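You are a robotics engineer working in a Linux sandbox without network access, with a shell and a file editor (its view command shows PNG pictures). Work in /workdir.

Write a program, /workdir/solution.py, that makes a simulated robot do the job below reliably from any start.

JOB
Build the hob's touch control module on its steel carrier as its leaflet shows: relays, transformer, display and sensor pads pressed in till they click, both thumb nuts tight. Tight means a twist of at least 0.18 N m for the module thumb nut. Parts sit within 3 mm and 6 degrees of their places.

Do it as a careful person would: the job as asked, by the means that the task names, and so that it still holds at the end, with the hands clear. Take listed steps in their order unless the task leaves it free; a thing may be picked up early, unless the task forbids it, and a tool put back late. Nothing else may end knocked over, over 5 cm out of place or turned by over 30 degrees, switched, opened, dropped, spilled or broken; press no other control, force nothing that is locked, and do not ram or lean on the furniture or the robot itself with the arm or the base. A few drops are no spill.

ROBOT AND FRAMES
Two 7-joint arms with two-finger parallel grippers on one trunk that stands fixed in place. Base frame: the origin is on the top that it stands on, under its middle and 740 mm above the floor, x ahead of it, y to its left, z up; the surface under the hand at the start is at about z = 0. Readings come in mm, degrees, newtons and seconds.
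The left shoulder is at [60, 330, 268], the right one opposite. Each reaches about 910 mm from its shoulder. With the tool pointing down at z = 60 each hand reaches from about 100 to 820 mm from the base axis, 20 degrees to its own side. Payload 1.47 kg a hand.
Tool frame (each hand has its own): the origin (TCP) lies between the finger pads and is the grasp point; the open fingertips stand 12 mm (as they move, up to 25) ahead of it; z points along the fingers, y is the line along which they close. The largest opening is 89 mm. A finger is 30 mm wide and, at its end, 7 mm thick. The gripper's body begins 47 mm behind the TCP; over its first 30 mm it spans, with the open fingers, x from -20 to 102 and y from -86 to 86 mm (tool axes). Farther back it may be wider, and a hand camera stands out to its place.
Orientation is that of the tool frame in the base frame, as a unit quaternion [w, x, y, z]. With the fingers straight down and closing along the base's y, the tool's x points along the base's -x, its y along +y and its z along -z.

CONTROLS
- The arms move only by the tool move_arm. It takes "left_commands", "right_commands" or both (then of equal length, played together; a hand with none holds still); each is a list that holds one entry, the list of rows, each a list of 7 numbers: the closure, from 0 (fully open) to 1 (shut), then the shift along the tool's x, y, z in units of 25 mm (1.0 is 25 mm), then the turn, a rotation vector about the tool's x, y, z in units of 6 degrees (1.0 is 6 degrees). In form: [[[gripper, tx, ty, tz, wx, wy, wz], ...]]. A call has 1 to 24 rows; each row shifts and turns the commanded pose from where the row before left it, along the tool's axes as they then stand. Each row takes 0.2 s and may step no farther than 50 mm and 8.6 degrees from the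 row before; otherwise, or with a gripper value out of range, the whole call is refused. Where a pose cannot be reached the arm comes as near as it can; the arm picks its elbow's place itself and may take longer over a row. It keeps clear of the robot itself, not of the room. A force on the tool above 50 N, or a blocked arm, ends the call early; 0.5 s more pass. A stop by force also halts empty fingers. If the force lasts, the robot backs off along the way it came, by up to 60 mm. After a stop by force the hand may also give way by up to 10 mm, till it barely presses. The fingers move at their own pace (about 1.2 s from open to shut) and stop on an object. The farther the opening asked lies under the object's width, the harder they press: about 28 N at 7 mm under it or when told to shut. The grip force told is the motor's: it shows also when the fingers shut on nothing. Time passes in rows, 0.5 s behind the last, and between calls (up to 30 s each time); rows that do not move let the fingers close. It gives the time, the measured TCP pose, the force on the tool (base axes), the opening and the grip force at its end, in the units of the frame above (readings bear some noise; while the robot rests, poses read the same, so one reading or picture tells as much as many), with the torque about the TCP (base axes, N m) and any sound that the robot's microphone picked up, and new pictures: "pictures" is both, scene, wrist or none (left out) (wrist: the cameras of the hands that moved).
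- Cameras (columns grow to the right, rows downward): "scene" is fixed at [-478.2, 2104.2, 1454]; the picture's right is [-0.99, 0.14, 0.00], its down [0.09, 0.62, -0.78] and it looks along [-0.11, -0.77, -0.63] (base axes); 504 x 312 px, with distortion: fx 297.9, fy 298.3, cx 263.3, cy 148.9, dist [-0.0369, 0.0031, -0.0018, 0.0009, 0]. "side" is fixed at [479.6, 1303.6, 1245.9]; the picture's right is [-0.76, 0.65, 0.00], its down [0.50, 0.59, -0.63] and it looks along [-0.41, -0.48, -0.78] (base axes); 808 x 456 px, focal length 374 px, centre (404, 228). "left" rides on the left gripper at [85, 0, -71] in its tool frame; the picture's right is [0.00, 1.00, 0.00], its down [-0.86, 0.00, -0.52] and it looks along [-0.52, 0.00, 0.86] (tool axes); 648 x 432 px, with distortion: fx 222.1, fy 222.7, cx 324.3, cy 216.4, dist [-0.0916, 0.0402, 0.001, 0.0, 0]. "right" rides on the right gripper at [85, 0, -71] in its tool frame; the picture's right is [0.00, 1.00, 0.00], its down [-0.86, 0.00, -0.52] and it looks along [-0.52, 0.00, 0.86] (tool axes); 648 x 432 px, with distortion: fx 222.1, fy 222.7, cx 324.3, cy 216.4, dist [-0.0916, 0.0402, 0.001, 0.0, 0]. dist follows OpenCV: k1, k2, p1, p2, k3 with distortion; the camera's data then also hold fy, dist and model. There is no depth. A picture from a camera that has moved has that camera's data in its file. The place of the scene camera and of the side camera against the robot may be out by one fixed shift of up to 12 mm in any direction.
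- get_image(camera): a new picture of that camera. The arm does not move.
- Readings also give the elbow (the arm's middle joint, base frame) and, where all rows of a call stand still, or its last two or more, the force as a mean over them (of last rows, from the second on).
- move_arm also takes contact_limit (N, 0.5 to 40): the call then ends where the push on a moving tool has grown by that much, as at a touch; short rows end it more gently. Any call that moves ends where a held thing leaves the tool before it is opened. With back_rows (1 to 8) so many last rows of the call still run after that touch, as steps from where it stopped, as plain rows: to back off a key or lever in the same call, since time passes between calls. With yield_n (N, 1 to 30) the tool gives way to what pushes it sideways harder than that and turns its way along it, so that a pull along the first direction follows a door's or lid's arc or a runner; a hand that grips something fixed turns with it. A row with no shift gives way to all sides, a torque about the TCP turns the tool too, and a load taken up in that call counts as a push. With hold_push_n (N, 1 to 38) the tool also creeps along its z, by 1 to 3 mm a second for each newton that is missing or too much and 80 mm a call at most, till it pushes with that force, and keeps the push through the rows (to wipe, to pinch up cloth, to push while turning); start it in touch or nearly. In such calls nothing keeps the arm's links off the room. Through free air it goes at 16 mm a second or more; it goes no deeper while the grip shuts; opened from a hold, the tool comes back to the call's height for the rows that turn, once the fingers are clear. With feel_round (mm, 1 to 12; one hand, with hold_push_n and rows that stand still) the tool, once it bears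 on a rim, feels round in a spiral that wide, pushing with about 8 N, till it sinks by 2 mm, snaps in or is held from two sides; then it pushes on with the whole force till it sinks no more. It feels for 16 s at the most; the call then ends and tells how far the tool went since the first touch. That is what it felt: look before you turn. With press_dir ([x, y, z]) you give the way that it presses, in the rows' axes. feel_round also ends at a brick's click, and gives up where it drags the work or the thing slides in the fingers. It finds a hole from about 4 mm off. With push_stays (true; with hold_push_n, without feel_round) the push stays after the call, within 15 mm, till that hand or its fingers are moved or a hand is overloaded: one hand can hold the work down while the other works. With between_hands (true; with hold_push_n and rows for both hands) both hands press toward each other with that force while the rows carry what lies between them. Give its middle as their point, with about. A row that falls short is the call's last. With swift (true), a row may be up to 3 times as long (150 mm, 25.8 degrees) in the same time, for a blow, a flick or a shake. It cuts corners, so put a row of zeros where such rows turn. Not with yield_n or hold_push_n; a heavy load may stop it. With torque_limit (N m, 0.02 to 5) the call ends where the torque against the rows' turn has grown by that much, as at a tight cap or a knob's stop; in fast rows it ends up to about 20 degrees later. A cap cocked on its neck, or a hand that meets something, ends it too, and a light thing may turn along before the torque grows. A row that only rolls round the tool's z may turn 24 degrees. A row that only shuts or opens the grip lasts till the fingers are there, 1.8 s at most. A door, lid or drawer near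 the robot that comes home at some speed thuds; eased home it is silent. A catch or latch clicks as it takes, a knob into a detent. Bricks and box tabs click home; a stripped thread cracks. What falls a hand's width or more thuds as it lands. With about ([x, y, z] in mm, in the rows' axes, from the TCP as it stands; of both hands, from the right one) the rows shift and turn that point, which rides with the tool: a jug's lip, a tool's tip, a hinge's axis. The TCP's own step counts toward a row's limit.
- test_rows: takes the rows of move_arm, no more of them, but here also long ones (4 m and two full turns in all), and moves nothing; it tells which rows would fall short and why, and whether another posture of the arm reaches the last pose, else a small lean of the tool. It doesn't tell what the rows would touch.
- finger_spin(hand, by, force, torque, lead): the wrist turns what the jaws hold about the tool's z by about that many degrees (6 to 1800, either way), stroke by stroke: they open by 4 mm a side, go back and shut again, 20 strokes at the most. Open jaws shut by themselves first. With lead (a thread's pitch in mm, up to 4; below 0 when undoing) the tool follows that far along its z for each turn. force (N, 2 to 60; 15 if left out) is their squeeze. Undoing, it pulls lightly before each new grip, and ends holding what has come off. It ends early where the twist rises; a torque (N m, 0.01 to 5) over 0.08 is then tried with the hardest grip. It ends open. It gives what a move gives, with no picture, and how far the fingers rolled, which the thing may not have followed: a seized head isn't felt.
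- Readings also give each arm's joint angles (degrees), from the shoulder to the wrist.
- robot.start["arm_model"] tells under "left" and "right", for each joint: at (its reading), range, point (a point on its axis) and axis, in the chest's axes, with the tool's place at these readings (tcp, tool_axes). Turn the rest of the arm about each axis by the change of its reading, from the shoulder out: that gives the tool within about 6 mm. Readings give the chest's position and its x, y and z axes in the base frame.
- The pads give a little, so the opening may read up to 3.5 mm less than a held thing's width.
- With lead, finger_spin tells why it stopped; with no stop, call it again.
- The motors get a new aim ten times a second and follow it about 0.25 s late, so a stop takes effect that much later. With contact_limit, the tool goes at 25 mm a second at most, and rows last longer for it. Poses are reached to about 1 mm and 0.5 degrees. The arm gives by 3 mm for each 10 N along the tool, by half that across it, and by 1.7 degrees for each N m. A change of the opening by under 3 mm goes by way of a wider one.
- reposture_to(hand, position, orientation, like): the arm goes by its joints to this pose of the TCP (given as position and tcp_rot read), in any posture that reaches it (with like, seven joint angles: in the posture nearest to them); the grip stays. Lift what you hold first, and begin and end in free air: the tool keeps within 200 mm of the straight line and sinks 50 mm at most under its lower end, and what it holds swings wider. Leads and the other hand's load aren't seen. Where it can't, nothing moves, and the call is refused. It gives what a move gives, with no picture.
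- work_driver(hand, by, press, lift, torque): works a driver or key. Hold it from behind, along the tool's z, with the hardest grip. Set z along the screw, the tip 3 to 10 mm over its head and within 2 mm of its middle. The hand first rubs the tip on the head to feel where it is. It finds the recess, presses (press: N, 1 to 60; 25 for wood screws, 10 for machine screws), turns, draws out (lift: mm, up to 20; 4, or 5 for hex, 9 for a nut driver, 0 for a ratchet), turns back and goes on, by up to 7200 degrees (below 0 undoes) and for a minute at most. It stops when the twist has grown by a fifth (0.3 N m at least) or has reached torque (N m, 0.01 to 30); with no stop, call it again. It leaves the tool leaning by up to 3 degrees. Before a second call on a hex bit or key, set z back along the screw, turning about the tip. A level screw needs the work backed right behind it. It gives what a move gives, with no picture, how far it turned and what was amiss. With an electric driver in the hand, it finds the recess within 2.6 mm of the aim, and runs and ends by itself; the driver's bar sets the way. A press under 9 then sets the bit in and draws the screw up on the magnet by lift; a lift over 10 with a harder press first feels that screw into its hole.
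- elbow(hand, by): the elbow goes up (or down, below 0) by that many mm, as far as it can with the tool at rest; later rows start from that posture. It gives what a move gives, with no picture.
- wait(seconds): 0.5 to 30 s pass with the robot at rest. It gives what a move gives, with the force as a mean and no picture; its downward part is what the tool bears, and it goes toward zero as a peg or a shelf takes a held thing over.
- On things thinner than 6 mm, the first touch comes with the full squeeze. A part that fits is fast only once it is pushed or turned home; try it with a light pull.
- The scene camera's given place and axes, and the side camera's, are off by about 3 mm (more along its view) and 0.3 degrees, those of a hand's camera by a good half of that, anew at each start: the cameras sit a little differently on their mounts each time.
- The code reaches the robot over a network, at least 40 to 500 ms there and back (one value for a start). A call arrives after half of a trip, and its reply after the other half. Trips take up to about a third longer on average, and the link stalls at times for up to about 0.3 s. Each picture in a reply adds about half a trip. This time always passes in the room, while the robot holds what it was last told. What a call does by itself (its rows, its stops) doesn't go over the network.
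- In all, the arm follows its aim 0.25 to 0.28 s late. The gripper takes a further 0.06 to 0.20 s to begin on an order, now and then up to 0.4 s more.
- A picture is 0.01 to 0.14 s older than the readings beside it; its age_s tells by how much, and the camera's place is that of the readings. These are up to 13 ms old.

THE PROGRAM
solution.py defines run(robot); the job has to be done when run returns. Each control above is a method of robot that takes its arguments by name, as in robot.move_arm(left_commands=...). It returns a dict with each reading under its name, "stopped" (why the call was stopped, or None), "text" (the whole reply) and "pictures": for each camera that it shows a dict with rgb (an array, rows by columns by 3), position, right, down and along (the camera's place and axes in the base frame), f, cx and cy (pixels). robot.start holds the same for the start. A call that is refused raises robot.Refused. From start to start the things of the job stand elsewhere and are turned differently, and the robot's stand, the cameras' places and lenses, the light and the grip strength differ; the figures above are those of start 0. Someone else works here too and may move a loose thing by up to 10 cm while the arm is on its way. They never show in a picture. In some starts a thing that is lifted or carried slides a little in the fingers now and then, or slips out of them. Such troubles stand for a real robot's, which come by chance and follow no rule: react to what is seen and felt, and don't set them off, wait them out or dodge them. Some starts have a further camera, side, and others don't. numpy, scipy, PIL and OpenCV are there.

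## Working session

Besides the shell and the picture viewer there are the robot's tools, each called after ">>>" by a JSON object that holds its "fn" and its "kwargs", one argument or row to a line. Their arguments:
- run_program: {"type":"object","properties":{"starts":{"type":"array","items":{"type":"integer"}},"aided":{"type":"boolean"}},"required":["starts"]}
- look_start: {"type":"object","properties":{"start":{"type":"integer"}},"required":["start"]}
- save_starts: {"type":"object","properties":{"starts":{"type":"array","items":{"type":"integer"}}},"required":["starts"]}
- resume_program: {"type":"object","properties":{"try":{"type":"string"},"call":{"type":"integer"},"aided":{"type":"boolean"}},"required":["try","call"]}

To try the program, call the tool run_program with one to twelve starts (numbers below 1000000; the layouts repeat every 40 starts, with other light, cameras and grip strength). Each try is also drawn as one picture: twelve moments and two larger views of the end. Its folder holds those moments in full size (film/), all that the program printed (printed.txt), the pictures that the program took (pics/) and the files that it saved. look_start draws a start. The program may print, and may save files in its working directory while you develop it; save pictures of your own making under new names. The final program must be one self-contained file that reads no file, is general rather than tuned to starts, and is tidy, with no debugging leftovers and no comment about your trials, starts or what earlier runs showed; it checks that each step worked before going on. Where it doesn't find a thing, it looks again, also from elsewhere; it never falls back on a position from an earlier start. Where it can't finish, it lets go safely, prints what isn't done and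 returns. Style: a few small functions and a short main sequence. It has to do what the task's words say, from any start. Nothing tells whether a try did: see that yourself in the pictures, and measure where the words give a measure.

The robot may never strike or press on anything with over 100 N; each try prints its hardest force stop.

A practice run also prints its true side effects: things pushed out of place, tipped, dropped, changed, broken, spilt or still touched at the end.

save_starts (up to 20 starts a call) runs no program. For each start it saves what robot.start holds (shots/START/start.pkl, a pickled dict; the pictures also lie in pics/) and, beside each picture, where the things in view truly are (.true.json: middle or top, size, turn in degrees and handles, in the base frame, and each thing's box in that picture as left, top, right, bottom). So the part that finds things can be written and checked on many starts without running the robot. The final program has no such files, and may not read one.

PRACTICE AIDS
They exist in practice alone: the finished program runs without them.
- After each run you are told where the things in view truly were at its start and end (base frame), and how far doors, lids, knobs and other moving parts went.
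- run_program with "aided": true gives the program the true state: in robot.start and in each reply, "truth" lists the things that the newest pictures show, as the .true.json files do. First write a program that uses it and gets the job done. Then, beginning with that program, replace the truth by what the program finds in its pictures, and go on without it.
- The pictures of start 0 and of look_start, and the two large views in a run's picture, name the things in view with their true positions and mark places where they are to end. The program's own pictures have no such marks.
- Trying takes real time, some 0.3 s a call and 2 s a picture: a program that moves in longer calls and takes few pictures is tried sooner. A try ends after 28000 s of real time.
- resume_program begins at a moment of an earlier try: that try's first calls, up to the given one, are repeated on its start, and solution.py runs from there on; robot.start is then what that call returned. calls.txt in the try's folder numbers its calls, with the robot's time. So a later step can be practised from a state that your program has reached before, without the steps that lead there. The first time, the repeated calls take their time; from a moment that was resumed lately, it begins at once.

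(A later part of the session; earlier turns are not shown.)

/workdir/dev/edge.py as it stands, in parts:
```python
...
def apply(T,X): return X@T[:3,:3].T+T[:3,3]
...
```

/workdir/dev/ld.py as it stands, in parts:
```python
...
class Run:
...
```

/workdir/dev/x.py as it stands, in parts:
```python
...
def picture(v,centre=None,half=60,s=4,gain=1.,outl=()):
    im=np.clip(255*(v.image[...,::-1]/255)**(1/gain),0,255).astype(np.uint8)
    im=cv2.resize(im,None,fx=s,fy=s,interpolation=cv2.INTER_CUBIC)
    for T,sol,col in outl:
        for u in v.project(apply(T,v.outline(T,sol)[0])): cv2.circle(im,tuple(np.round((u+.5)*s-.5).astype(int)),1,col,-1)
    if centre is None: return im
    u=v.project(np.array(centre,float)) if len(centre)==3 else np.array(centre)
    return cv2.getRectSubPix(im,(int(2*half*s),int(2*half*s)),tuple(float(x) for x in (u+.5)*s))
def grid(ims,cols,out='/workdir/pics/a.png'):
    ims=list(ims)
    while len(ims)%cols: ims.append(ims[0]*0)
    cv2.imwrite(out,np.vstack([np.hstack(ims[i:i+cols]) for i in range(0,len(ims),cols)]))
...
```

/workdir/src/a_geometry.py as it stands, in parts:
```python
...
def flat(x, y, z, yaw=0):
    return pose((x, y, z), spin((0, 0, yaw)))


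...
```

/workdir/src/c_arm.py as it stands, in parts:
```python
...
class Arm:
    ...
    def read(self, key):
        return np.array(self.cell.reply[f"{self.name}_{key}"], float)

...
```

>>> {"fn": "run_program", "kwargs": {
  "starts": [82,88,89,93,96,98,107,108,110,115,116,118]
}}

```text
start 82: the program ran to its end; ended at 2659 s after 1470 calls; force stops 0; side effects: none; picture: runs/053_start82/film.png
truly, at the start (base frame, mm): module carrier middle [293.0, -58.0, 37.0], turned -34.0 degrees; brown power board middle [283.0, 257.0, 28.0], turned -84.0 degrees; green touch board middle [392.0, 269.0, 29.0], turned -84.0 degrees; white spacer middle [446.0, -561.0, 15.0], turned 62.0 degrees; white spacer middle [479.0, -500.0, 15.0], turned -122.0 degrees; blue relay middle [112.0, -428.0, 10.0], turned -97.0 degrees; blue relay middle [299.0, -346.0, 19.0], turned 141.0 degrees; blue relay middle [366.0, -370.0, 19.0], turned 13.0 degrees; blue relay middle [315.0, -214.0, 8.0], turned 71.0 degrees; small transformer middle [276.0, -559.0, 12.0], turned 33.0 degrees; digit display middle [337.0, -540.0, 7.0], turned -125.0 degrees; sensor pad middle [345.0, -510.0, 11.0], turned 126.0 degrees; sensor pad middle [141.0, -217.0, 8.0], turned -176.0 degrees; sensor pad middle [152.0, -406.0, 8.0], turned 157.0 degrees; module thumb nut middle [112.0, -511.0, 7.0], turned 5.0 degrees; module thumb nut middle [457.0, -315.0, 8.0], turned 18.0 degrees
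truly, at the end (base frame, mm): module carrier middle [292.0, -58.0, 37.0], turned -34.0 degrees; brown power board middle [291.0, -58.0, 27.0], turned -34.0 degrees; green touch board middle [292.0, -59.0, 62.0], turned -34.0 degrees; white spacer middle [206.0, 1.0, 42.0], turned -12.0 degrees; blue relay middle [279.0, -50.0, 37.0], turned -35.0 degrees; blue relay middle [254.0, -33.0, 37.0], turned -34.0 degrees; blue relay middle [229.0, -16.0, 37.0], turned -35.0 degrees; blue relay middle [304.0, -67.0, 37.0], turned -35.0 degrees; small transformer middle [341.0, -92.0, 39.0], turned 145.0 degrees; digit display middle [307.0, -69.0, 67.0], turned -35.0 degrees; sensor pad middle [234.0, -19.0, 68.0], turned -126.0 degrees; sensor pad middle [263.0, -39.0, 68.0], turned -31.0 degrees; sensor pad middle [349.0, -98.0, 68.0], turned -108.0 degrees; module thumb nut middle [378.0, -117.0, 67.0], turned 165.0 degrees; module thumb nut middle [206.0, 1.0, 67.0], turned -81.0 degrees; kit board with a blue mat middle [334.0, -360.0, 11.0], turned -90.0 degrees
Trying again: a part has slipped out of the hand.

start 88: the program ran to its end; ended at 3007 s after 1409 calls; force stops 0; side effects: none; picture: runs/053_start88/film.png
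truly, at the start (base frame, mm): module carrier middle [279.0, 135.0, 37.0], turned -90.0 degrees; brown power board middle [309.0, 448.0, 28.0], turned -89.0 degrees; green touch board middle [419.0, 450.0, 29.0], turned -89.0 degrees; white spacer middle [209.0, -273.0, 15.0], turned 68.0 degrees; white spacer middle [457.0, 92.0, 15.0], turned -85.0 degrees; blue relay middle [358.0, 195.0, 10.0], turned -20.0 degrees; blue relay middle [171.0, 174.0, 10.0], turned -98.0 degrees; blue relay middle [201.0, -193.0, 11.0], turned -106.0 degrees; blue relay middle [419.0, -303.0, 8.0], turned -120.0 degrees; small transformer middle [209.0, -123.0, 17.0], turned -176.0 degrees; digit display middle [454.0, -65.0, 14.0], turned -57.0 degrees; sensor pad middle [140.0, 123.0, 8.0], turned 171.0 degrees; sensor pad middle [353.0, -319.0, 8.0], turned 125.0 degrees; module thumb nut middle [287.0, -273.0, 16.0], turned 142.0 degrees; module thumb nut middle [387.0, -209.0, 16.0], turned 29.0 degrees; leaflet middle [625.0, 160.0, 133.0], turned -90.0 degrees
truly, at the end (base frame, mm): module carrier middle [278.0, 135.0, 37.0], turned -90.0 degrees; brown power board middle [279.0, 136.0, 27.0], turned -90.0 degrees; green touch board middle [278.0, 136.0, 62.0], turned -90.0 degrees; white spacer middle [279.0, 32.0, 42.0], turned 155.0 degrees; small transformer middle [279.0, 76.0, 39.0], turned -90.0 degrees; digit display middle [279.0, 118.0, 67.0], turned 91.0 degrees; sensor pad middle [278.0, 171.0, 67.0], turned 117.0 degrees; sensor pad middle [279.0, 66.0, 68.0], turned -178.0 degrees; sensor pad middle [278.0, 206.0, 67.0], turned 82.0 degrees; module thumb nut middle [278.0, 239.0, 67.0], turned 171.0 degrees; module thumb nut middle [279.0, 31.0,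 67.0], turned 4.0 degrees; ribbed kit board middle [369.0, 449.0, 12.0], turned -89.0 degrees; kit board with a blue mat middle [334.0, -160.0, 11.0], turned -90.0 degrees; leaflet middle [625.0, 160.0, 133.0], turned -90.0 degrees
Trying again: the relay did not go in.
Trying again: a part has slipped out of the hand.

start 89: the program ran to its end; ended at 2468 s after 1245 calls; force stops 0; side effects: none; picture: runs/053_start89/film.png
truly, at the start (base frame, mm): module carrier middle [155.0, 200.0, 37.0], turned -180.0 degrees; brown power board middle [287.0, 441.0, 28.0], turned -81.0 degrees; green touch board middle [396.0, 459.0, 29.0], turned -81.0 degrees; white spacer middle [336.0, 124.0, 15.0], turned -91.0 degrees; white spacer middle [272.0, -95.0, 24.0], turned -97.0 degrees; blue relay middle [367.0, 179.0, 10.0], turned -108.0 degrees; blue relay middle [251.0, 92.0, 10.0], turned 14.0 degrees; blue relay middle [307.0, -123.0, 19.0], turned -37.0 degrees; blue relay middle [196.0, -190.0, 10.0], turned 1.0 degrees; small transformer middle [271.0, -184.0, 21.0], turned 173.0 degrees; digit display middle [431.0, 84.0, 7.0], turned 11.0 degrees; sensor pad middle [335.0, 57.0, 8.0], turned -169.0 degrees; sensor pad middle [335.0, -253.0, 17.0], turned -90.0 degrees; module thumb nut middle [244.0, 31.0, 7.0], turned 34.0 degrees; module thumb nut middle [261.0, -241.0, 16.0], turned -107.0 degrees; leaflet middle [625.0, 160.0, 133.0], turned -90.0 degrees
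truly, at the end (base frame, mm): module carrier middle [155.0, 200.0, 37.0], turned -180.0 degrees; brown power board middle [155.0, 199.0, 27.0], turned -180.0 degrees; green touch board middle [155.0, 199.0, 62.0], turned -180.0 degrees; white spacer middle [259.0, 200.0, 42.0], turned -14.0 degrees; small transformer middle [95.0, 199.0, 39.0], turned 180.0 degrees; digit display middle [137.0, 199.0, 67.0], turned 1.0 degrees; sensor pad middle [85.0, 199.0, 68.0], turned 151.0 degrees; sensor pad middle [190.0, 199.0, 68.0], turned 137.0 degrees; sensor pad middle [225.0, 200.0, 68.0], turned -5.0 degrees; module thumb nut middle [259.0, 201.0, 67.0], turned 31.0 degrees; module thumb nut middle [51.0, 200.0, 67.0], turned -110.0 degrees; kit board with a blue mat middle [334.0, -160.0, 11.0], turned -90.0 degrees; ribbed kit board middle [347.0, 450.0, 12.0], turned -81.0 degrees; leaflet middle [625.0, 160.0, 133.0], turned -90.0 degrees

start 93: the program ran to its end; ended at 2261 s after 1238 calls; force stops 0; side effects: none; picture: runs/053_start93/film.png
truly, at the start (base frame, mm): module carrier middle [279.0, 85.0, 37.0], turned -90.0 degrees; brown power board middle [322.0, 414.0, 28.0], turned -88.0 degrees; green touch board middle [431.0, 417.0, 29.0], turned -88.0 degrees; white spacer middle [170.0, 129.0, 15.0], turned -74.0 degrees; white spacer middle [256.0, -381.0, 15.0], turned -148.0 degrees; blue relay middle [157.0, -267.0, 10.0], turned -96.0 degrees; blue relay middle [445.0, -11.0, 10.0], turned -52.0 degrees; blue relay middle [388.0, -40.0, 10.0], turned 123.0 degrees; small transformer middle [191.0, 181.0, 12.0], turned 110.0 degrees; digit display middle [395.0, 114.0, 7.0], turned -147.0 degrees; sensor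 pad middle [290.0, -340.0, 8.0], turned -70.0 degrees; sensor pad middle [402.0, 66.0, 8.0], turned -142.0 degrees; sensor pad middle [468.0, -203.0, 8.0], turned 90.0 degrees; module thumb nut middle [254.0, -293.0, 16.0], turned -99.0 degrees; module thumb nut middle [471.0, -131.0, 12.0], turned 96.0 degrees; kit board with a blue mat middle [344.0, -202.0, 11.0], turned -89.0 degrees
truly, at the end (base frame, mm): module carrier middle [279.0, 85.0, 37.0], turned -90.0 degrees; brown power board middle [278.0, 84.0, 27.0], turned -90.0 degrees; green touch board middle [279.0, 84.0, 62.0], turned -90.0 degrees; small transformer middle [278.0, 24.0, 39.0], turned 90.0 degrees; digit display middle [279.0, 66.0, 67.0], turned -91.0 degrees; sensor pad middle [279.0, 119.0, 68.0], turned -5.0 degrees; sensor pad middle [279.0, 154.0, 68.0], turned 148.0 degrees; sensor pad middle [279.0, 14.0, 68.0], turned -108.0 degrees; module thumb nut middle [279.0, 189.0, 67.0], turned -75.0 degrees; module thumb nut middle [279.0, -19.0, 67.0], turned 43.0 degrees; kit board with a blue mat middle [344.0, -202.0, 11.0], turned -89.0 degrees; ribbed kit board middle [382.0, 416.0, 12.0], turned -88.0 degrees; leaflet middle [625.0, 110.0, 133.0], turned -90.0 degrees

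start 96: the program ran to its end; ended at 2621 s after 1343 calls; force stops 0; side effects: none; picture: runs/053_start96/film.png
truly, at the start (base frame, mm): module carrier middle [295.0, -32.0, 37.0], turned 175.0 degrees; brown power board middle [245.0, 295.0, 28.0], turned -74.0 degrees; green touch board middle [351.0, 324.0, 29.0], turned -74.0 degrees; white spacer middle [397.0, -464.0, 7.0], turned -177.0 degrees; blue relay middle [309.0, -371.0, 19.0], turned 92.0 degrees; blue relay middle [216.0, -445.0, 15.0], turned -26.0 degrees; blue relay middle [216.0, -160.0, 11.0], turned -2.0 degrees; blue relay middle [304.0, -247.0, 19.0], turned 153.0 degrees; small transformer middle [88.0, -500.0, 12.0], turned -166.0 degrees; digit display middle [40.0, -224.0, 7.0], turned 145.0 degrees; sensor pad middle [201.0, -489.0, 8.0], turned 113.0 degrees; sensor pad middle [280.0, -146.0, 8.0], turned -48.0 degrees; module thumb nut middle [262.0, -308.0, 16.0], turned -172.0 degrees; module thumb nut middle [439.0, -191.0, 7.0], turned 62.0 degrees; leaflet middle [575.0, -417.0, 133.0], turned -90.0 degrees; leaflet middle [575.0, 10.0, 133.0], turned -90.0 degrees
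truly, at the end (base frame, mm): module carrier middle [295.0, -32.0, 37.0], turned 174.0 degrees; brown power board middle [294.0, -33.0, 27.0], turned 174.0 degrees; green touch board middle [295.0, -33.0, 62.0], turned 175.0 degrees; small transformer middle [234.0, -28.0, 39.0], turned 174.0 degrees; digit display middle [277.0, -32.0, 67.0], turned -5.0 degrees; sensor pad middle [330.0, -37.0, 68.0], turned -119.0 degrees; sensor pad middle [365.0, -40.0, 68.0], turned -64.0 degrees; sensor pad middle [225.0, -27.0, 68.0], turned 71.0 degrees; module thumb nut middle [191.0, -22.0, 67.0], turned 155.0 degrees; module thumb nut middle [398.0, -42.0, 67.0], turned 119.0 degrees; leaflet middle [575.0, 10.0, 133.0], turned -90.0 degrees; kit board with a blue mat middle [284.0, -310.0, 11.0], turned -90.0 degrees; leaflet middle [575.0, -417.0, 133.0], turned -90.0 degrees
Trying again: the spacer did not stay where it was laid.

start 98: the program ran to its end; ended at 2060 s after 1021 calls; force stops 0; side effects: none; picture: runs/053_start98/film.png
truly, at the start (base frame, mm): module carrier middle [276.0, 152.0, 37.0], turned -91.0 degrees; brown power board middle [288.0, 458.0, 28.0], turned -83.0 degrees; green touch board middle [398.0, 471.0, 29.0], turned -83.0 degrees; white spacer middle [352.0, 159.0, 15.0], turned 101.0 degrees; white spacer middle [407.0, -166.0, 24.0], turned -160.0 degrees; blue relay middle [220.0, -332.0, 10.0], turned -167.0 degrees; blue relay middle [369.0, -333.0, 10.0], turned 106.0 degrees; blue relay middle [347.0, -91.0, 19.0], turned 154.0 degrees; small transformer middle [127.0, -195.0, 12.0], turned 58.0 degrees; digit display middle [153.0, 38.0, 7.0], turned 177.0 degrees; sensor pad middle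 [118.0, -75.0, 8.0], turned -63.0 degrees; sensor pad middle [150.0, 164.0, 8.0], turned 153.0 degrees; sensor pad middle [438.0, -268.0, 17.0], turned -163.0 degrees; module thumb nut middle [459.0, -144.0, 9.0], turned -89.0 degrees; module thumb nut middle [457.0, -207.0, 10.0], turned 22.0 degrees; kit board with a blue mat middle [334.0, -160.0, 11.0], turned -90.0 degrees
truly, at the end (base frame, mm): module carrier middle [275.0, 152.0, 37.0], turned -91.0 degrees; brown power board middle [276.0, 151.0, 27.0], turned -91.0 degrees; green touch board middle [276.0, 151.0, 62.0], turned -91.0 degrees; digit display middle [276.0, 133.0, 67.0], turned -92.0 degrees; sensor pad middle [274.0, 81.0, 68.0], turned -74.0 degrees; sensor pad middle [278.0, 221.0, 67.0], turned -127.0 degrees; sensor pad middle [277.0, 186.0, 68.0], turned -20.0 degrees; module thumb nut middle [273.0, 48.0, 67.0], turned -138.0 degrees; module thumb nut middle [278.0, 256.0, 67.0], turned 34.0 degrees; kit board with a blue mat middle [334.0, -160.0, 11.0], turned -90.0 degrees; ribbed kit board middle [348.0, 465.0, 12.0], turned -83.0 degrees; leaflet middle [625.0, 160.0, 133.0], turned -90.0 degrees

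start 107: the program ran to its end; ended at 2451 s after 1112 calls; force stops 0; side effects: none; picture: runs/053_start107/film.png
truly, at the start (base frame, mm): module carrier middle [214.0, 76.0, 37.0], turned -174.0 degrees; brown power board middle [280.0, 416.0, 28.0], turned -85.0 degrees; green touch board middle [390.0, 427.0, 29.0], turned -85.0 degrees; white spacer middle [385.0, 230.0, 15.0], turned -106.0 degrees; white spacer middle [364.0, 171.0, 15.0], turned 31.0 degrees; blue relay middle [416.0, -225.0, 19.0], turned 166.0 degrees; blue relay middle [484.0, -156.0, 10.0], turned 44.0 degrees; blue relay middle [231.0, -55.0, 19.0], turned -92.0 degrees; blue relay middle [190.0, -110.0, 8.0], turned -16.0 degrees; small transformer middle [444.0, 37.0, 12.0], turned -78.0 degrees; digit display middle [278.0, -353.0, 7.0], turned -86.0 degrees; sensor pad middle [210.0, -163.0, 8.0], turned 83.0 degrees; sensor pad middle [298.0, -12.0, 8.0], turned 88.0 degrees; sensor pad middle [446.0, 96.0, 8.0], turned -78.0 degrees; module thumb nut middle [256.0, -229.0, 16.0], turned 173.0 degrees; module thumb nut middle [433.0, -82.0, 16.0], turned -89.0 degrees
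truly, at the end (base frame, mm): module carrier middle [214.0, 76.0, 37.0], turned -174.0 degrees; brown power board middle [214.0, 75.0, 27.0], turned -174.0 degrees; green touch board middle [215.0, 75.0, 62.0], turned -174.0 degrees; small transformer middle [154.0, 70.0, 39.0], turned 5.0 degrees; digit display middle [197.0, 73.0, 67.0], turned 6.0 degrees; sensor pad middle [250.0, 79.0, 68.0], turned -166.0 degrees; sensor pad middle [285.0, 82.0, 68.0], turned 88.0 degrees; sensor pad middle [145.0, 68.0, 68.0], turned 14.0 degrees; module thumb nut middle [110.0, 65.0, 67.0], turned 28.0 degrees; module thumb nut middle [317.0, 86.0, 67.0], turned -118.0 degrees; kit board with a blue mat middle [334.0, -160.0, 11.0], turned -90.0 degrees; ribbed kit board middle [340.0, 422.0, 12.0], turned -85.0 degrees

start 108: the program ran to its end; ended at 2440 s after 1218 calls; force stops 0; side effects: none; picture: runs/053_start108/film.png
truly, at the start (base frame, mm): module carrier middle [225.0, 93.0, 37.0], turned -165.0 degrees; brown power board middle [283.0, 372.0, 28.0], turned -101.0 degrees; green touch board middle [391.0, 352.0, 29.0], turned -101.0 degrees; white spacer middle [429.0, 162.0, 15.0], turned 156.0 degrees; white spacer middle [184.0, -199.0, 15.0], turned -40.0 degrees; blue relay middle [497.0, -176.0, 10.0], turned 134.0 degrees; blue relay middle [252.0, -431.0, 10.0], turned -14.0 degrees; blue relay middle [414.0, -35.0, 10.0], turned -27.0 degrees; blue relay middle [281.0, -208.0, 19.0], turned 30.0 degrees; small transformer middle [309.0, -100.0, 12.0], turned 46.0 degrees; digit display middle [397.0, -457.0, 7.0], turned -55.0 degrees; sensor pad middle [464.0, -312.0, 8.0], turned -82.0 degrees; sensor pad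 middle [247.0, -117.0, 8.0], turned 172.0 degrees; sensor pad middle [428.0, -157.0, 17.0], turned 13.0 degrees; module thumb nut middle [156.0, -393.0, 7.0], turned -49.0 degrees; module thumb nut middle [188.0, -268.0, 7.0], turned 58.0 degrees
truly, at the end (base frame, mm): module carrier middle [225.0, 92.0, 37.0], turned -165.0 degrees; brown power board middle [225.0, 93.0, 27.0], turned -165.0 degrees; green touch board middle [226.0, 92.0, 62.0], turned -165.0 degrees; white spacer middle [125.0, 66.0, 42.0], turned 141.0 degrees; white spacer middle [325.0, 120.0, 42.0], turned -33.0 degrees; blue relay middle [239.0, 97.0, 37.0], turned -165.0 degrees; blue relay middle [297.0, 113.0, 37.0], turned -165.0 degrees; blue relay middle [268.0, 105.0, 37.0], turned -166.0 degrees; blue relay middle [210.0, 89.0, 37.0], turned -165.0 degrees; small transformer middle [167.0, 78.0, 39.0], turned -166.0 degrees; digit display middle [208.0, 87.0, 67.0], turned 15.0 degrees; sensor pad middle [259.0, 101.0, 68.0], turned 168.0 degrees; sensor pad middle [293.0, 110.0, 68.0], turned 118.0 degrees; sensor pad middle [158.0, 74.0, 68.0], turned 172.0 degrees; module thumb nut middle [326.0, 119.0, 67.0], turned -39.0 degrees; module thumb nut middle [125.0, 66.0, 67.0], turned 149.0 degrees

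start 110: the program ran to its end; ended at 2365 s after 1333 calls; force stops 0; side effects: none; picture: runs/053_start110/film.png
truly, at the start (base frame, mm): module carrier middle [269.0, 148.0, 37.0], turned -91.0 degrees; brown power board middle [318.0, 453.0, 28.0], turned -94.0 degrees; green touch board middle [427.0, 445.0, 29.0], turned -94.0 degrees; white spacer middle [359.0, 54.0, 15.0], turned 103.0 degrees; white spacer middle [341.0, -8.0, 15.0], turned -101.0 degrees; blue relay middle [384.0, 133.0, 10.0], turned -62.0 degrees; blue relay middle [472.0, -135.0, 8.0], turned 24.0 degrees; blue relay middle [133.0, 64.0, 10.0], turned -94.0 degrees; blue relay middle [381.0, -128.0, 19.0], turned -146.0 degrees; small transformer middle [195.0, -55.0, 12.0], turned 11.0 degrees; digit display middle [402.0, -198.0, 16.0], turned -90.0 degrees; sensor pad middle [270.0, -71.0, 17.0], turned -110.0 degrees; module thumb nut middle [156.0, -166.0, 7.0], turned -52.0 degrees; module thumb nut middle [323.0, -348.0, 7.0], turned -177.0 degrees; kit board with a blue mat middle [334.0, -160.0, 11.0], turned -90.0 degrees; leaflet middle [625.0, -267.0, 133.0], turned -90.0 degrees
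truly, at the end (base frame, mm): module carrier middle [268.0, 148.0, 37.0], turned -91.0 degrees; brown power board middle [268.0, 149.0, 27.0], turned -91.0 degrees; green touch board middle [268.0, 148.0, 62.0], turned -91.0 degrees; white spacer middle [267.0, 45.0, 42.0], turned 82.0 degrees; white spacer middle [269.0, 253.0, 42.0], turned 161.0 degrees; blue relay middle [269.0, 194.0, 37.0], turned -91.0 degrees; blue relay middle [269.0, 224.0, 37.0], turned -91.0 degrees; blue relay middle [268.0, 164.0, 37.0], turned -90.0 degrees; blue relay middle [268.0, 134.0, 37.0], turned -92.0 degrees; small transformer middle [267.0, 89.0, 39.0], turned 89.0 degrees; digit display middle [268.0, 130.0, 67.0], turned -91.0 degrees; sensor pad middle [269.0, 218.0, 68.0], turned -54.0 degrees; sensor pad middle [268.0, 183.0, 68.0], turned 114.0 degrees; sensor pad middle [267.0, 78.0, 67.0], turned -116.0 degrees; module thumb nut middle [267.0, 44.0, 67.0], turned 44.0 degrees; module thumb nut middle [270.0, 252.0, 67.0], turned -109.0 degrees
Trying again: a part has slipped out of the hand.
Trying again: a part has slipped out of the hand.

start 115: the program ran to its end; ended at 3104 s after 1380 calls; force stops 0; side effects: none; picture: runs/053_start115/film.png
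truly, at the start (base frame, mm): module carrier middle [303.0, -120.0, 37.0], turned 80.0 degrees; brown power board middle [249.0, 179.0, 28.0], turned -90.0 degrees; green touch board middle [359.0, 178.0, 29.0], turned -90.0 degrees; white spacer middle [15.0, -408.0, 15.0], turned -82.0 degrees; blue relay middle [207.0, -575.0, 10.0], turned -135.0 degrees; blue relay middle [246.0, -582.0, 10.0], turned -5.0 degrees; blue relay middle [194.0, -273.0, 8.0], turned 68.0 degrees; small transformer middle [203.0, -423.0, 21.0], turned 123.0 degrees; digit display middle [427.0, -101.0, 7.0], turned 16.0 degrees; sensor pad middle [263.0, -400.0, 17.0], turned 52.0 degrees; sensor pad middle [353.0, -409.0, 17.0], turned 107.0 degrees; sensor pad middle [134.0, -481.0, 8.0], turned 73.0 degrees; module thumb nut middle [373.0, -350.0, 16.0], turned -96.0 degrees; module thumb nut middle [27.0, -531.0, 7.0], turned 81.0 degrees; leaflet middle [575.0, -90.0, 133.0], turned -90.0 degrees; ribbed kit board middle [309.0, 179.0, 12.0], turned -90.0 degrees
truly, at the end (base frame, mm): module carrier middle [302.0, -120.0, 37.0], turned 79.0 degrees; brown power board middle [301.0, -121.0, 27.0], turned 79.0 degrees; green touch board middle [301.0, -121.0, 62.0], turned 79.0 degrees; small transformer middle [312.0, -62.0, 39.0], turned 79.0 degrees; digit display middle [305.0, -103.0, 67.0], turned 78.0 degrees; sensor pad middle [315.0, -52.0, 68.0], turned 41.0 degrees; sensor pad middle [295.0, -155.0, 68.0], turned 124.0 degrees; sensor pad middle [288.0, -189.0, 68.0], turned -132.0 degrees; module thumb nut middle [282.0, -222.0, 67.0], turned -165.0 degrees; module thumb nut middle [322.0, -18.0, 67.0], turned -101.0 degrees; leaflet middle [575.0, -90.0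, 133.0], turned -90.0 degrees; kit board with a blue mat middle [284.0, -410.0, 11.0], turned -90.0 degrees; ribbed kit board middle [309.0, 179.0, 12.0], turned -90.0 degrees; leaflet middle [575.0, -517.0, 133.0], turned -90.0 degrees
Trying again: a part has slipped out of the hand.

start 116: the program ran to its end; ended at 3361 s after 1767 calls; force stops 0; side effects: none; picture: runs/053_start116/film.png
truly, at the start (base frame, mm): module carrier middle [282.0, 125.0, 37.0], turned 4.0 degrees; brown power board middle [321.0, 473.0, 28.0], turned -84.0 degrees; green touch board middle [430.0, 485.0, 29.0], turned -84.0 degrees; white spacer middle [341.0, 218.0, 15.0], turned -145.0 degrees; white spacer middle [225.0, -27.0, 15.0], turned -93.0 degrees; blue relay middle [444.0, -12.0, 8.0], turned 168.0 degrees; blue relay middle [204.0, -110.0, 8.0], turned 114.0 degrees; blue relay middle [272.0, -274.0, 19.0], turned 21.0 degrees; small transformer middle [306.0, -336.0, 12.0], turned 22.0 degrees; digit display middle [470.0, -248.0, 9.0], turned 101.0 degrees; sensor pad middle [372.0, -116.0, 17.0], turned -79.0 degrees; sensor pad middle [307.0, -301.0, 8.0], turned 169.0 degrees; module thumb nut middle [356.0, -3.0, 7.0], turned -19.0 degrees; leaflet middle [625.0, 160.0, 133.0], turned -90.0 degrees; leaflet middle [625.0, -267.0, 133.0], turned -90.0 degrees; kit board with a blue mat middle [334.0, -160.0, 11.0], turned -90.0 degrees
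truly, at the end (base frame, mm): module carrier middle [282.0, 125.0, 37.0], turned 4.0 degrees; brown power board middle [282.0, 126.0, 27.0], turned 4.0 degrees; green touch board middle [283.0, 125.0, 62.0], turned 4.0 degrees; small transformer middle [342.0, 130.0, 39.0], turned 3.0 degrees; digit display middle [301.0, 126.0, 67.0], turned -176.0 degrees; sensor pad middle [352.0, 130.0, 68.0], turned 5.0 degrees; sensor pad middle [248.0, 123.0, 68.0], turned 176.0 degrees; sensor pad middle [213.0, 121.0, 68.0], turned -179.0 degrees; module thumb nut middle [386.0, 132.0, 67.0], turned -45.0 degrees; module thumb nut middle [178.0, 118.0, 67.0], turned -14.0 degrees; leaflet middle [625.0, 160.0, 133.0], turned -90.0 degrees; ribbed kit board middle [381.0, 479.0, 12.0], turned -84.0 degrees; kit board with a blue mat middle [334.0, -160.0, 11.0], turned -90.0 degrees
Trying again: the relay did not stay where it was laid.
Trying again: the thumb nut was missed.
Trying again: the thumb nut was missed.
Trying again: a part has slipped out of the hand.

start 118: the program ran to its end; ended at 2037 s after 1022 calls; force stops 0; side effects: none; picture: runs/053_start118/film.png
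truly, at the start (base frame, mm): module carrier middle [402.0, 105.0, 37.0], turned 92.0 degrees; brown power board middle [280.0, 412.0, 28.0], turned -88.0 degrees; green touch board middle [389.0, 417.0, 29.0], turned -88.0 degrees; white spacer middle [457.0, -204.0, 15.0], turned -66.0 degrees; white spacer middle [284.0, 56.0, 15.0], turned 59.0 degrees; blue relay middle [258.0, 150.0, 10.0], turned -14.0 degrees; blue relay middle [296.0, 107.0, 10.0], turned -10.0 degrees; blue relay middle [471.0, -309.0, 8.0], turned 148.0 degrees; blue relay middle [311.0, -47.0, 10.0], turned 37.0 degrees; digit display middle [227.0, -198.0, 16.0], turned -117.0 degrees; sensor pad middle [491.0, 26.0, 8.0], turned 118.0 degrees; sensor pad middle [209.0, -303.0, 8.0], turned 0.0 degrees; sensor pad middle [181.0, 97.0, 8.0], turned -53.0 degrees; module thumb nut middle [238.0, -97.0, 16.0], turned -53.0 degrees; module thumb nut middle [338.0, -395.0, 7.0], turned 9.0 degrees; leaflet middle [625.0, 110.0, 133.0], turned -90.0 degrees
truly, at the end (base frame, mm): module carrier middle [402.0, 105.0, 37.0], turned 92.0 degrees; brown power board middle [402.0, 106.0, 27.0], turned 92.0 degrees; green touch board middle [402.0, 106.0, 62.0], turned 92.0 degrees; digit display middle [401.0, 124.0, 67.0], turned -88.0 degrees; sensor pad middle [400.0, 176.0, 68.0], turned 22.0 degrees; sensor pad middle [404.0, 36.0, 68.0], turned -168.0 degrees; sensor pad middle [403.0, 71.0, 68.0], turned -105.0 degrees; module thumb nut middle [398.0, 209.0, 67.0], turned -61.0 degrees; module thumb nut middle [406.0, 1.0, 67.0], turned 120.0 degrees; leaflet middle [625.0, 110.0, 133.0], turned -90.0 degrees; ribbed kit board middle [339.0, 415.0, 12.0], turned -88.0 degrees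; leaflet middle [622.0, 541.0, 133.0], turned -91.0 degrees
Trying again: a part has slipped out of the hand.
```

```bash
cd /workdir; grep -c "leant on" runs/053*/log.txt | xargs; grep -c "blocked" runs/053*/log.txt | xargs;  grep -c "no room" runs/053*/log.txt | xargs; grep -c "heard: snap" runs/053*/log.txt | xargs; grep -h -o "heard: [^']*" runs/053*/log.txt runs/049*/log.txt| sed -E 's/[0-9.]+/N/g' | sort | uniq -c; grep -h " END " runs/053*/log.txt; grep -h "torque asked" runs/053*/log.txt | sed -E 's/ +/ /g' | cut -c1-130; for f in runs/053*/log.txt; do grep "fit align" $f | tail -1; done
```

```text
runs/053_start107/log.txt:0 runs/053_start108/log.txt:0 runs/053_start110/log.txt:0 runs/053_start115/log.txt:0 runs/053_start116/log.txt:0 runs/053_start118/log.txt:0 runs/053_start82/log.txt:0 runs/053_start88/log.txt:0 runs/053_start89/log.txt:0 runs/053_start93/log.txt:0 runs/053_start96/log.txt:0 runs/053_start98/log.txt:0
runs/053_start107/log.txt:0 runs/053_start108/log.txt:0 runs/053_start110/log.txt:0 runs/053_start115/log.txt:0 runs/053_start116/log.txt:0 runs/053_start118/log.txt:0 runs/053_start82/log.txt:0 runs/053_start88/log.txt:0 runs/053_start89/log.txt:1 runs/053_start93/log.txt:0 runs/053_start96/log.txt:0 runs/053_start98/log.txt:0
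runs/053_start107/log.txt:0 runs/053_start108/log.txt:0 runs/053_start110/log.txt:0 runs/053_start115/log.txt:0 runs/053_start116/log.txt:0 runs/053_start118/log.txt:0 runs/053_start82/log.txt:0 runs/053_start88/log.txt:0 runs/053_start89/log.txt:5 runs/053_start93/log.txt:0 runs/053_start96/log.txt:0 runs/053_start98/log.txt:0
runs/053_start107/log.txt:9 runs/053_start108/log.txt:9 runs/053_start110/log.txt:9 runs/053_start115/log.txt:9 runs/053_start116/log.txt:9 runs/053_start118/log.txt:9 runs/053_start82/log.txt:9 runs/053_start88/log.txt:9 runs/053_start89/log.txt:9 runs/053_start93/log.txt:9 runs/053_start96/log.txt:9 runs/053_start98/log.txt:9
    212 heard: snap
      6 heard: thud
1112 2450.6  END real 3281 cpu 61
1217 2440.2  END real 3153 cpu 74
1333 2364.6  END real 3051 cpu 88
1380 3103.6  END real 3934 cpu 114
1765 3360.4  END real 4395 cpu 197
1022 2037.0  END real 2661 cpu 62
1470 2658.9  END real 3399 cpu 110
1409 3007.1  END real 3804 cpu 92
1244 2467.4  END real 3241 cpu 74
1238 2260.6  END real 3026 cpu 71
1343 2620.9  END real 3354 cpu 90
1021 2059.7  END real 2740 cpu 55
 619 1337.8 . finger_spin left {'by': 90} [317.5, 86.4, 91.6] F [-0.7, 0.5, -0.2] T [-0.02, -0.02, 0.02] gap 37.3 ['fingers rolled
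 714 1706.3 . finger_spin left {'by': 90} [110.5, 65.8, 91.7] F [0.0, -0.5, -0.5] T [0.01, 0.02, 0.01] gap 36.3 ['fingers rolled: 
 746 1463.7 . finger_spin right {'by': 90} [326.2, 118.9, 91.6] F [0.2, -0.3, 0.4] T [-0.02, -0.03, -0.03] gap 37.3 ['fingers roll
 879 1881.7 . finger_spin left {'by': 90} [124.6, 65.3, 91.9] F [-0.4, 0.9, 0.5] T [-0.02, 0.03, -0.01] gap 37.1 ['fingers rolled:
 794 1373.7 . finger_spin right {'by': 90} [268.8, 251.1, 91.1] F [0.1, 0.2, -0.2] T [-0.02, 0.0, -0.03] gap 37.2 ['fingers rolled
1052 1967.1 . finger_spin left {'by': 90} [267.2, 44.5, 92.5] F [0.8, -0.1, -0.4] T [-0.02, -0.01, -0.01] gap 39.6 ['fingers rolle
 976 2108.5 . finger_spin right {'by': 90} [282.6, -222.1, 90.9] F [0.2, -0.1, 0.9] T [0.02, -0.03, 0.02] gap 36.3 ['fingers rolle
1098 2555.0 . finger_spin right {'by': 90} [321.6, -17.7, 90.9] F [-0.3, -0.9, 0.7] T [-0.01, 0.01, 0.03] gap 37.3 ['fingers rolle
 977 1838.4 . finger_spin right {'by': 90} [177.8, 116.6, 92.4] F [-0.4, 0.5, 0.1] T [-0.01, -0.01, 0.0] gap 37.2 ['fingers rolled
1312 2639.4 . finger_spin right {'by': 90} [385.6, 132.1, 91.0] F [0.7, -0.7, 0.2] T [-0.05, -0.01, 0.0] gap 37.3 ['fingers rolled
 677 1303.8 . finger_spin right {'by': 90} [405.7, 0.6, 91.8] F [0.0, 0.1, 0.2] T [0.03, 0.0, 0.0] gap 37.4 ['fingers rolled: 11.0
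 763 1641.2 . finger_spin right {'by': 90} [397.8, 209.5, 92.0] F [0.4, 0.3, -0.3] T [0.02, -0.01, -0.05] gap 37.7 ['fingers rolle
 774 1372.9 . finger_spin right {'by': 90} [207.7, 0.3, 91.4] F [-0.3, 0.4, 0.0] T [0.01, 0.01, 0.02] gap 37.2 ['fingers rolled: 1
 908 1772.0 . finger_spin right {'by': 90} [378.8, -117.6, 92.0] F [-0.6, 0.1, 0.4] T [0.0, -0.02, -0.01] gap 37.3 ['fingers rolle
 994 2057.7 . finger_spin left {'by': 90} [278.5, 239.9, 91.1] F [-0.2, 0.4, -0.4] T [0.03, 0.01, 0.01] gap 37.2 ['fingers rolled:
1079 2415.6 . finger_spin left {'by': 90} [278.8, 31.6, 91.1] F [0.9, 0.8, -0.7] T [0.0, 0.01, 0.01] gap 37.3 ['fingers rolled: 20
 830 1517.1 . finger_spin right {'by': 90} [258.7, 200.4, 91.7] F [-0.2, 0.7, -0.2] T [0.0, 0.0, 0.01] gap 37.2 ['fingers rolled: 
1002 2100.6 . finger_spin right {'by': 90} [50.9, 199.8, 91.1] F [-0.5, -0.6, 0.3] T [-0.01, 0.02, -0.01] gap 36.3 ['stops so far:
 739 1300.0 . finger_spin left {'by': 90} [278.6, 188.5, 91.3] F [0.1, -0.3, -0.5] T [0.0, 0.05, 0.0] gap 37.3 ['fingers rolled: 1
 910 1764.3 . finger_spin right {'by': 90} [278.8, -18.7, 91.1] F [0.6, 0.7, -0.6] T [0.0, 0.02, -0.03] gap 37.3 ['fingers rolled:
 946 1782.4 . finger_spin left {'by': 90} [397.9, -42.8, 90.9] F [0.6, -0.1, 0.4] T [0.01, -0.01, -0.01] gap 37.4 ['fingers rolled
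1040 2135.6 . finger_spin left {'by': 90} [191.9, -22.0, 91.2] F [1.1, -0.2, -0.2] T [0.03, -0.01, 0.02] gap 39.4 ['fingers rolled
 682 1318.8 . finger_spin left {'by': 90} [277.8, 255.3, 91.9] F [0.1, -0.5, -0.3] T [-0.03, 0.01, -0.01] gap 37.4 ['fingers rolle
 820 1745.5 . finger_spin left {'by': 90} [272.8, 47.7, 91.2] F [-0.5, 0.1, 0.1] T [0.01, 0.01, 0.05] gap 37.4 ['fingers rolled: 2
1112 2450.6  fit align views [1106, 1109, 1112] [ 214.6   75.4    0.     0.  -174.3] moved [-0.34, 0.38] 0.0 share 0.77
1217 2440.2  fit align views [1211, 1214, 1217] [ 225.8   91.8    0.     0.  -165.1] moved [0.06, -0.2] 0.1 share 0.78
1333 2364.6  fit align views [1327, 1330, 1333] [268.1 148.7   0.    0.  -90.7] moved [-0.06, -0.22] -0.0 share 0.79
1380 3103.6  fit align views [1374, 1377, 1380] [ 301.1 -120.6    0.     0.    79. ] moved [0.19, 0.01] 0.1 share 0.70
1765 3360.4  fit align views [1759, 1762, 1765] [282.9 125.1   0.    0.    3.4] moved [0.56, -0.31] -0.1 share 0.67
1022 2037.0  fit align views [1016, 1019, 1022] [401.7 105.7   0.    0.   92.2] moved [-0.57, -0.07] -0.1 share 0.72
1470 2658.9  fit align views [1460, 1463, 1470] [291.6 -59.2   0.    0.  -34.5] moved [-0.18, -0.37] 0.1 share 0.76
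1409 3007.1  fit align views [1402, 1405, 1409] [278.7 136.    0.    0.  -89.9] moved [0.01, -0.21] 0.0 share 0.76
1244 2467.4  fit align views [1237, 1241, 1244] [ 154.6  199.4    0.     0.  -179.7] moved [-1.12, 0.17] -0.0 share 0.69
1238 2260.6  fit align views [1232, 1235, 1238] [279.   84.2   0.    0.  -90.1] moved [-0.31, -0.33] 0.0 share 0.77
1343 2620.9  fit align views [1337, 1340, 1343] [295.3 -33.4   0.    0.  174.4] moved [-0.7, 0.37] -0.1 share 0.77
1021 2059.7  fit align views [1015, 1018, 1021] [276.1 151.    0.    0.  -91.4] moved [-0.27, -0.62] -0.1 share 0.77
```

View /workdir/runs/053_start98/film.png

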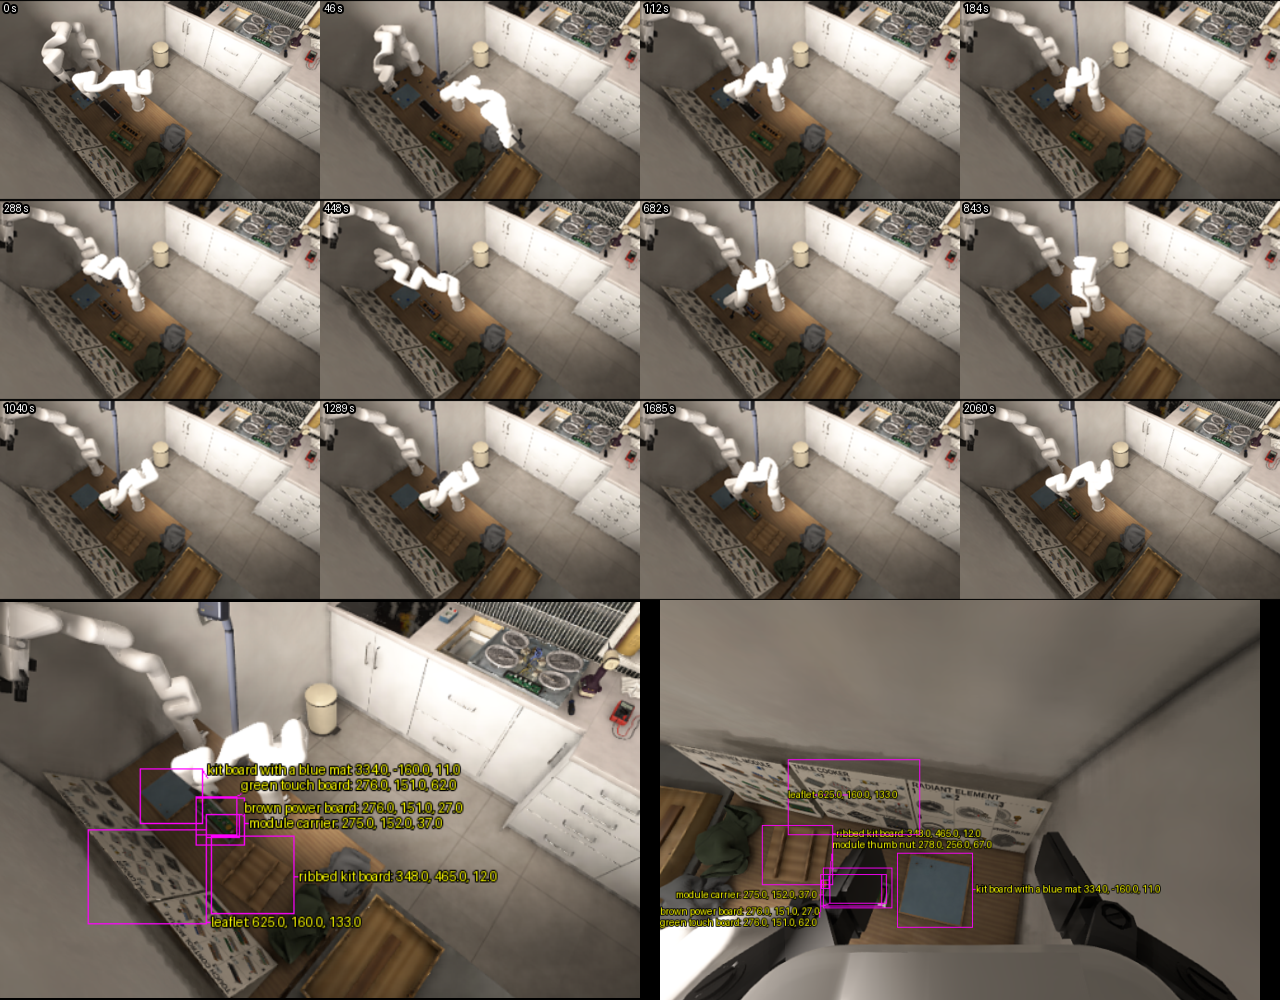

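```bash
cd /workdir; grep -n "was missed\|did not go in\|did not stay" runs/053*/log.txt | grep -v "take_for\|stand_in" | cut -c1-140; for n in $(grep -n "! take the thumb nut was missed" runs/053_start116/log.txt | cut -d: -f1); do sed -n "$((n-8)),$((n))p" runs/053_start116/log.txt | sed -E 's/ +/ /g' | cut -c1-220; echo; done; n=$(grep -n "did not go in" runs/053_start88/log.txt | head -1| cut -d: -f1); sed -n "$((n-26)),$((n+22))p" runs/053_start88/log.txt | sed -E 's/ +/ /g' | cut -c1-200; ls runs/053_start98/pics | tail -6
```

```text
runs/053_start116/log.txt:85: 256  421.2  ! install the relay did not stay where it was laid
runs/053_start116/log.txt:351:1021 1937.9    ! take the thumb nut was missed
runs/053_start116/log.txt:353:1021 1937.9  ! install the thumb nut was missed
runs/053_start116/log.txt:384:1121 2116.4    ! take the thumb nut was missed
runs/053_start116/log.txt:386:1121 2116.4  ! install the thumb nut was missed
runs/053_start88/log.txt:66: 205  403.1  ! install the relay did not go in
runs/053_start96/log.txt:253: 645 1088.4  ! install the spacer did not stay where it was laid
 998 1875.8 > stand_in_the_open thumb nut [ 69.3 -253.5 7.2] tilt 0 yaw -134.5 | no truth
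 998 1875.8 > take right thumb nut [ 69.3 -253.5 7.2] tilt 0 yaw -134.5 | no truth [-12.6 -7.3 29.4 120. 30. ] 26
1005 1890.7 test_rows right hand would fall short: row 4 (row 4: the arm would meet the robot's body; short by 20.0 mm and 0.0 degrees; no clear posture reaches the last pose from here; it does with the tool turned by [1
1005 1890.7 < take False cpu 0.2
1005 1890.7 > take left thumb nut [ 69.3 -253.5 7.2] tilt 0 yaw -134.5 | no truth [ -10.8 -6.2 29. 160. -150. ] 26
1012 1915.9 refused reposture_to it found no way there; nothing moved left from [ 98. 35. -50. 80. 58. 162. 106.] to [-165. -50. -100. 121. -66. 45. -156.] [ 77. -222. 126.] [77. 23.]
1018 1933.6 fit take views [1018] [ 69.2 -253.6 0.2 0. -134.5] moved [-0.12, -0.1, 0.0] 0.0 share 0.79
1020 1936.1 . move_arm left {'contact_limit': 5} [74.2, -236.0, 55.0] F [0.0, 0.0, -0.9] T [0.0, -0.02, 0.02] gap 37.7 ["left hand out of reach, approached as far as the arm can: row 3 (row 3: the arm would meet the robo
1021 1937.9 ! take the thumb nut was missed

1102 2079.7 test_rows left hand would fall short: row 4 (row 4: the arm would meet the robot's body; short by 27.0 mm and 0.0 degrees; no clear posture reaches the last pose from here)
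1102 2079.7 < take False cpu 0.1
1102 2079.7 > take right thumb nut [ 69.3 -253.6 7.3] tilt 0 yaw 154.8 | no truth [ -0. -14.5 29.4 120. 90. ] 26
1108 2092.7 test_rows right hand would fall short: row 4 (row 4: the arm would meet the robot's body; short by 27.0 mm and 0.0 degrees; no clear posture reaches the last pose from here)
1108 2092.7 < take False cpu 0.1
1108 2092.7 > take left thumb nut [ 69.3 -253.6 7.3] tilt 0 yaw 154.8 | no truth [ 7.2 -12.5 30. 145. -60. ] 26
1118 2112.1 fit take views [1118] [ 69.3 -254.1 0.3 0. 154.8] moved [0.04, -0.45, 0.0] 0.0 share 0.78
1120 2114.9 . move_arm left {'contact_limit': 5} [67.9, -233.2, 48.1] F [0.6, 0.0, 0.0] T [0.0, 0.01, 0.0] gap 37.4 ["left hand out of reach, approached as far as the arm can: row 5 (row 5: the arm would meet the robot's
1121 2116.4 ! take the thumb nut was missed

 145 283.2 . move_arm right {'contact_limit': 2} [332.5, -187.8, 33.0] F [0.1, 0.0, 0.6] T [-0.06, -0.01, 0.01] gap 22.1 ["stopped in row 5 (right hand): the force on the tool changed by as much as wa
 148 288.1 let_go relay [ 327. -208.4 18.9] tilt 2 yaw 75.0 | no truth
 148 288.1 < set_down relay [ 327. -208.4 18.9] tilt 2 yaw 75.0 | no truth cpu 0.1
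 148 288.1 < stand_in_the_open relay [ 327. -208.4 18.9] tilt 2 yaw 75.0 | no truth cpu 0.9
 148 288.1 > examine [ 327. -208.4 18.9]
 160 314.4 < sharpen (relay [ 327. -208.7 18.8] tilt 0 yaw -104.3 | no truth, 0.68, 0.12) cpu 0.3
 174 344.8 marks [0.0, 1.0, 0.0, 0.0] views [153, 157, 160, 168, 173]
 174 344.8 < examine relay [ 327. -208.7 18.8] tilt 0 yaw 75.7 | no truth cpu 1.7
 174 344.8 > take left relay [ 327. -208.7 18.8] tilt 0 yaw 75.7 | no truth [ -0. 0. 31.2 180. 180. ] 22
 180 355.5 fit take views [180] [ 326.9 -208.3 8.8 0. 75.3] moved [-0.12, 0.38, 0.0] -0.4 share 0.75
 184 362.2 fit take views [184] [ 326.3 -208.8 9. 0.1 75.3] moved [-0.12, -0.43, 0.0] 0.0 share 0.57
 186 365.9 < take True cpu 0.1
 186 365.9 < take_for_seat left cpu 0.2
 195 380.5 held relay [278.2 209.2 71.7] tilt 0 yaw -90.0 | no truth gap 22.1
 195 380.5 slid [-0. -0. -0.7] shares [0.79, 0.79, 0.4]
 195 380.5 fit align views [195] [280.1 134.9 0. 0. -89.8] moved [0.94, -0.07] 0.1 share 0.74
 197 384.7 held relay [280.7 209.9 48.6] tilt 0 yaw -90.0 | no truth gap 22.1
 197 384.7 slid [ 0. 0. -0.1] shares [0.77, 0.47, 0.16]
 197 384.7 fit align views [195, 197] [280.1 135. 0. 0. -89.9] moved [-0.01, 0.03] -0.0 share 0.74
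 201 390.4 < line_up ([279.9 208.6 57.3 179.9 90.1], 4.00, 0) cpu 0.5
 201 390.4 > push_home left [279.9 208.6 57.3 179.9 90.1] 4.00
 202 391.9 . move_arm left {'contact_limit': 3} [281.0, 208.1, 61.9] F [0.6, 0.8, 0.8] T [-0.01, 0.02, 0.0] gap 22.1 ["stopped in row 3 (left hand): the force on the tool changed by as much as was ask
 203 399.6 . move_arm left {'hold_push_n': 10, 'feel_round': 4} [280.9, 211.3, 61.5] F [-0.7, 0.1, 1.8] T [0.05, -0.02, 0.02] gap 22.1 ['the left tool went since the first touch: [0.0, 3.2, 0.0]', 'st
 204 401.3 . move_arm left {'hold_push_n': 6} [281.8, 210.8, 61.4] F [-0.4, 0.3, 4.9] T [0.04, -0.03, 0.01] gap 22.1 []
 205 403.1 . move_arm left {'hold_push_n': 9} [283.1, 210.9, 61.3] F [-1.4, -0.4, 7.3] T [0.05, -0.04, 0.0] gap 22.1 []
 205 403.1 < push_home False cpu 0.0
 205 403.1 ! install the relay did not go in
 206 404.7 > set_down left ([ 326.8 -207.3 39.9 179.9 -104.7])
 216 422.6 . move_arm left {'contact_limit': 2} [326.9, -208.0, 40.1] F [0.5, 0.3, 0.0] T [-0.03, 0.01, 0.0] gap 22.1 ["stopped in row 5 (left hand): the force on the tool changed by as much as was as
 219 427.3 let_go relay [ 326.5 -209.3 19.8] tilt 0 yaw 75.3 | no truth
 219 427.3 < set_down relay [ 326.5 -209.3 19.8] tilt 0 yaw 75.3 | no truth cpu 0.0
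 219 427.3 > survey
 255 492.1 < find_plate power board [279.5 136. 27.5] tilt 0 yaw -89.7 | no truth cpu 0.9
 255 492.1 < find_plate touch board [419.6 449.9 29. ] tilt 0 yaw -88.7 | no truth cpu 0.6
 255 492.1 < find_plate mat [ 334.7 -160.1 10.5] tilt 0 yaw -90.0 | no truth cpu 0.6
 255 492.1 < survey Room(wall=np.float64(-480.0), front=np.float64(531.0)) [279.5 136. 0. 0. -89.7] [[1.19, -0.79, 1.15, 0.07, -0.08, -0.08], [-0.58, 0.67, -1.51, 0.11, -0.04, -0.0]] [('display', 454,
 255 492.1 > install relay [-75. 0. 27. 0. 0.]
 255 492.1 > examine [ 326.8 -209.4 19.3]
 265 520.6 < sharpen (relay [ 326.6 -208.9 18.7] tilt 180 yaw -104.3 | no truth, 0.70, 0.17) cpu 0.3
 270 531.3 marks [0.0, None, None, 1.0] views [258, 262, 265, 269]
 270 531.3 < examine relay [ 326.6 -208.9 18.7] tilt 0 yaw 75.7 | no truth cpu 1.6
 270 531.3 > take right relay [ 326.6 -208.9 18.7] tilt 0 yaw 75.7 | no truth [ -0. 0. 31.2 180. 180. ] 22
 275 541.2 fit take views [275] [ 326.5 -208.6 8.7 0. 75.6] moved [-0.1, 0.32, 0.0] -0.1 share 0.79
 282 551.9 fit take views [282] [ 326.1 -208.7 8.8 0.1 75.3] moved [-0.09, -0.28, 0.0] -0.3 share 0.40
 284 555.3 < take True cpu 0.1
 284 555.3 < take_for_seat right cpu 0.3
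 294 570.0 held relay [278.8 211. 70.8] tilt 0 yaw -89.7 | no truth gap 22.2
 294 570.0 slid [-0. 0. -0.9] shares [0.81, 0.38, 0.38]
 294 570.0 fit align views [294] [279.4 136.1 0. 0. -89.8] moved [-0.17, 0.08] -0.1 share 0.75
988_right.json
988_right.png
992_right.json
992_right.png
995_right.json
995_right.png
```

```bash
cd /workdir/dev; export OMP_NUM_THREADS=1 OPENBLAS_NUM_THREADS=1; cat > /tmp/disp.py <<'EOF'
from ld import *
import re
ims=[]
for run in ('053_start98','053_start107','053_start118','053_start93'):
    r=Run(run); L=open(f'/workdir/runs/{run}/log.txt').read()
    i=int(re.findall(r'(\d+) +[\d.]+ +held display',L)[-1]); v=r(i)
    ims.append(picture(v,apply(v.tool,(0,0,18)),50,4,1.6))
for run in ('053_start98','053_start107','053_start118','053_start93'):
    r=Run(run); L=open(f'/workdir/runs/{run}/log.txt').read()
    ids=eval(re.findall(r'fit align views (\[[^\]]*\])',L)[-1]); o=[float(t) for t in re.findall(r'fit align views \[[^\]]*\] \[([^\]]*)\]',L)[-1].split()]
    v=max((r(i) for i in ids),key=lambda v:abs(apply(inv(flat(o[0],o[1],0,o[4])),v.eye)[1]))
    ims.append(picture(v,(o[0],o[1],45),100,2,1.3))
grid(ims,4)
EOF
PYTHONPATH=.:$PYTHONPATH python /tmp/disp.py; ls ../pics | head -40
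```

```text
a.png
b.png
```

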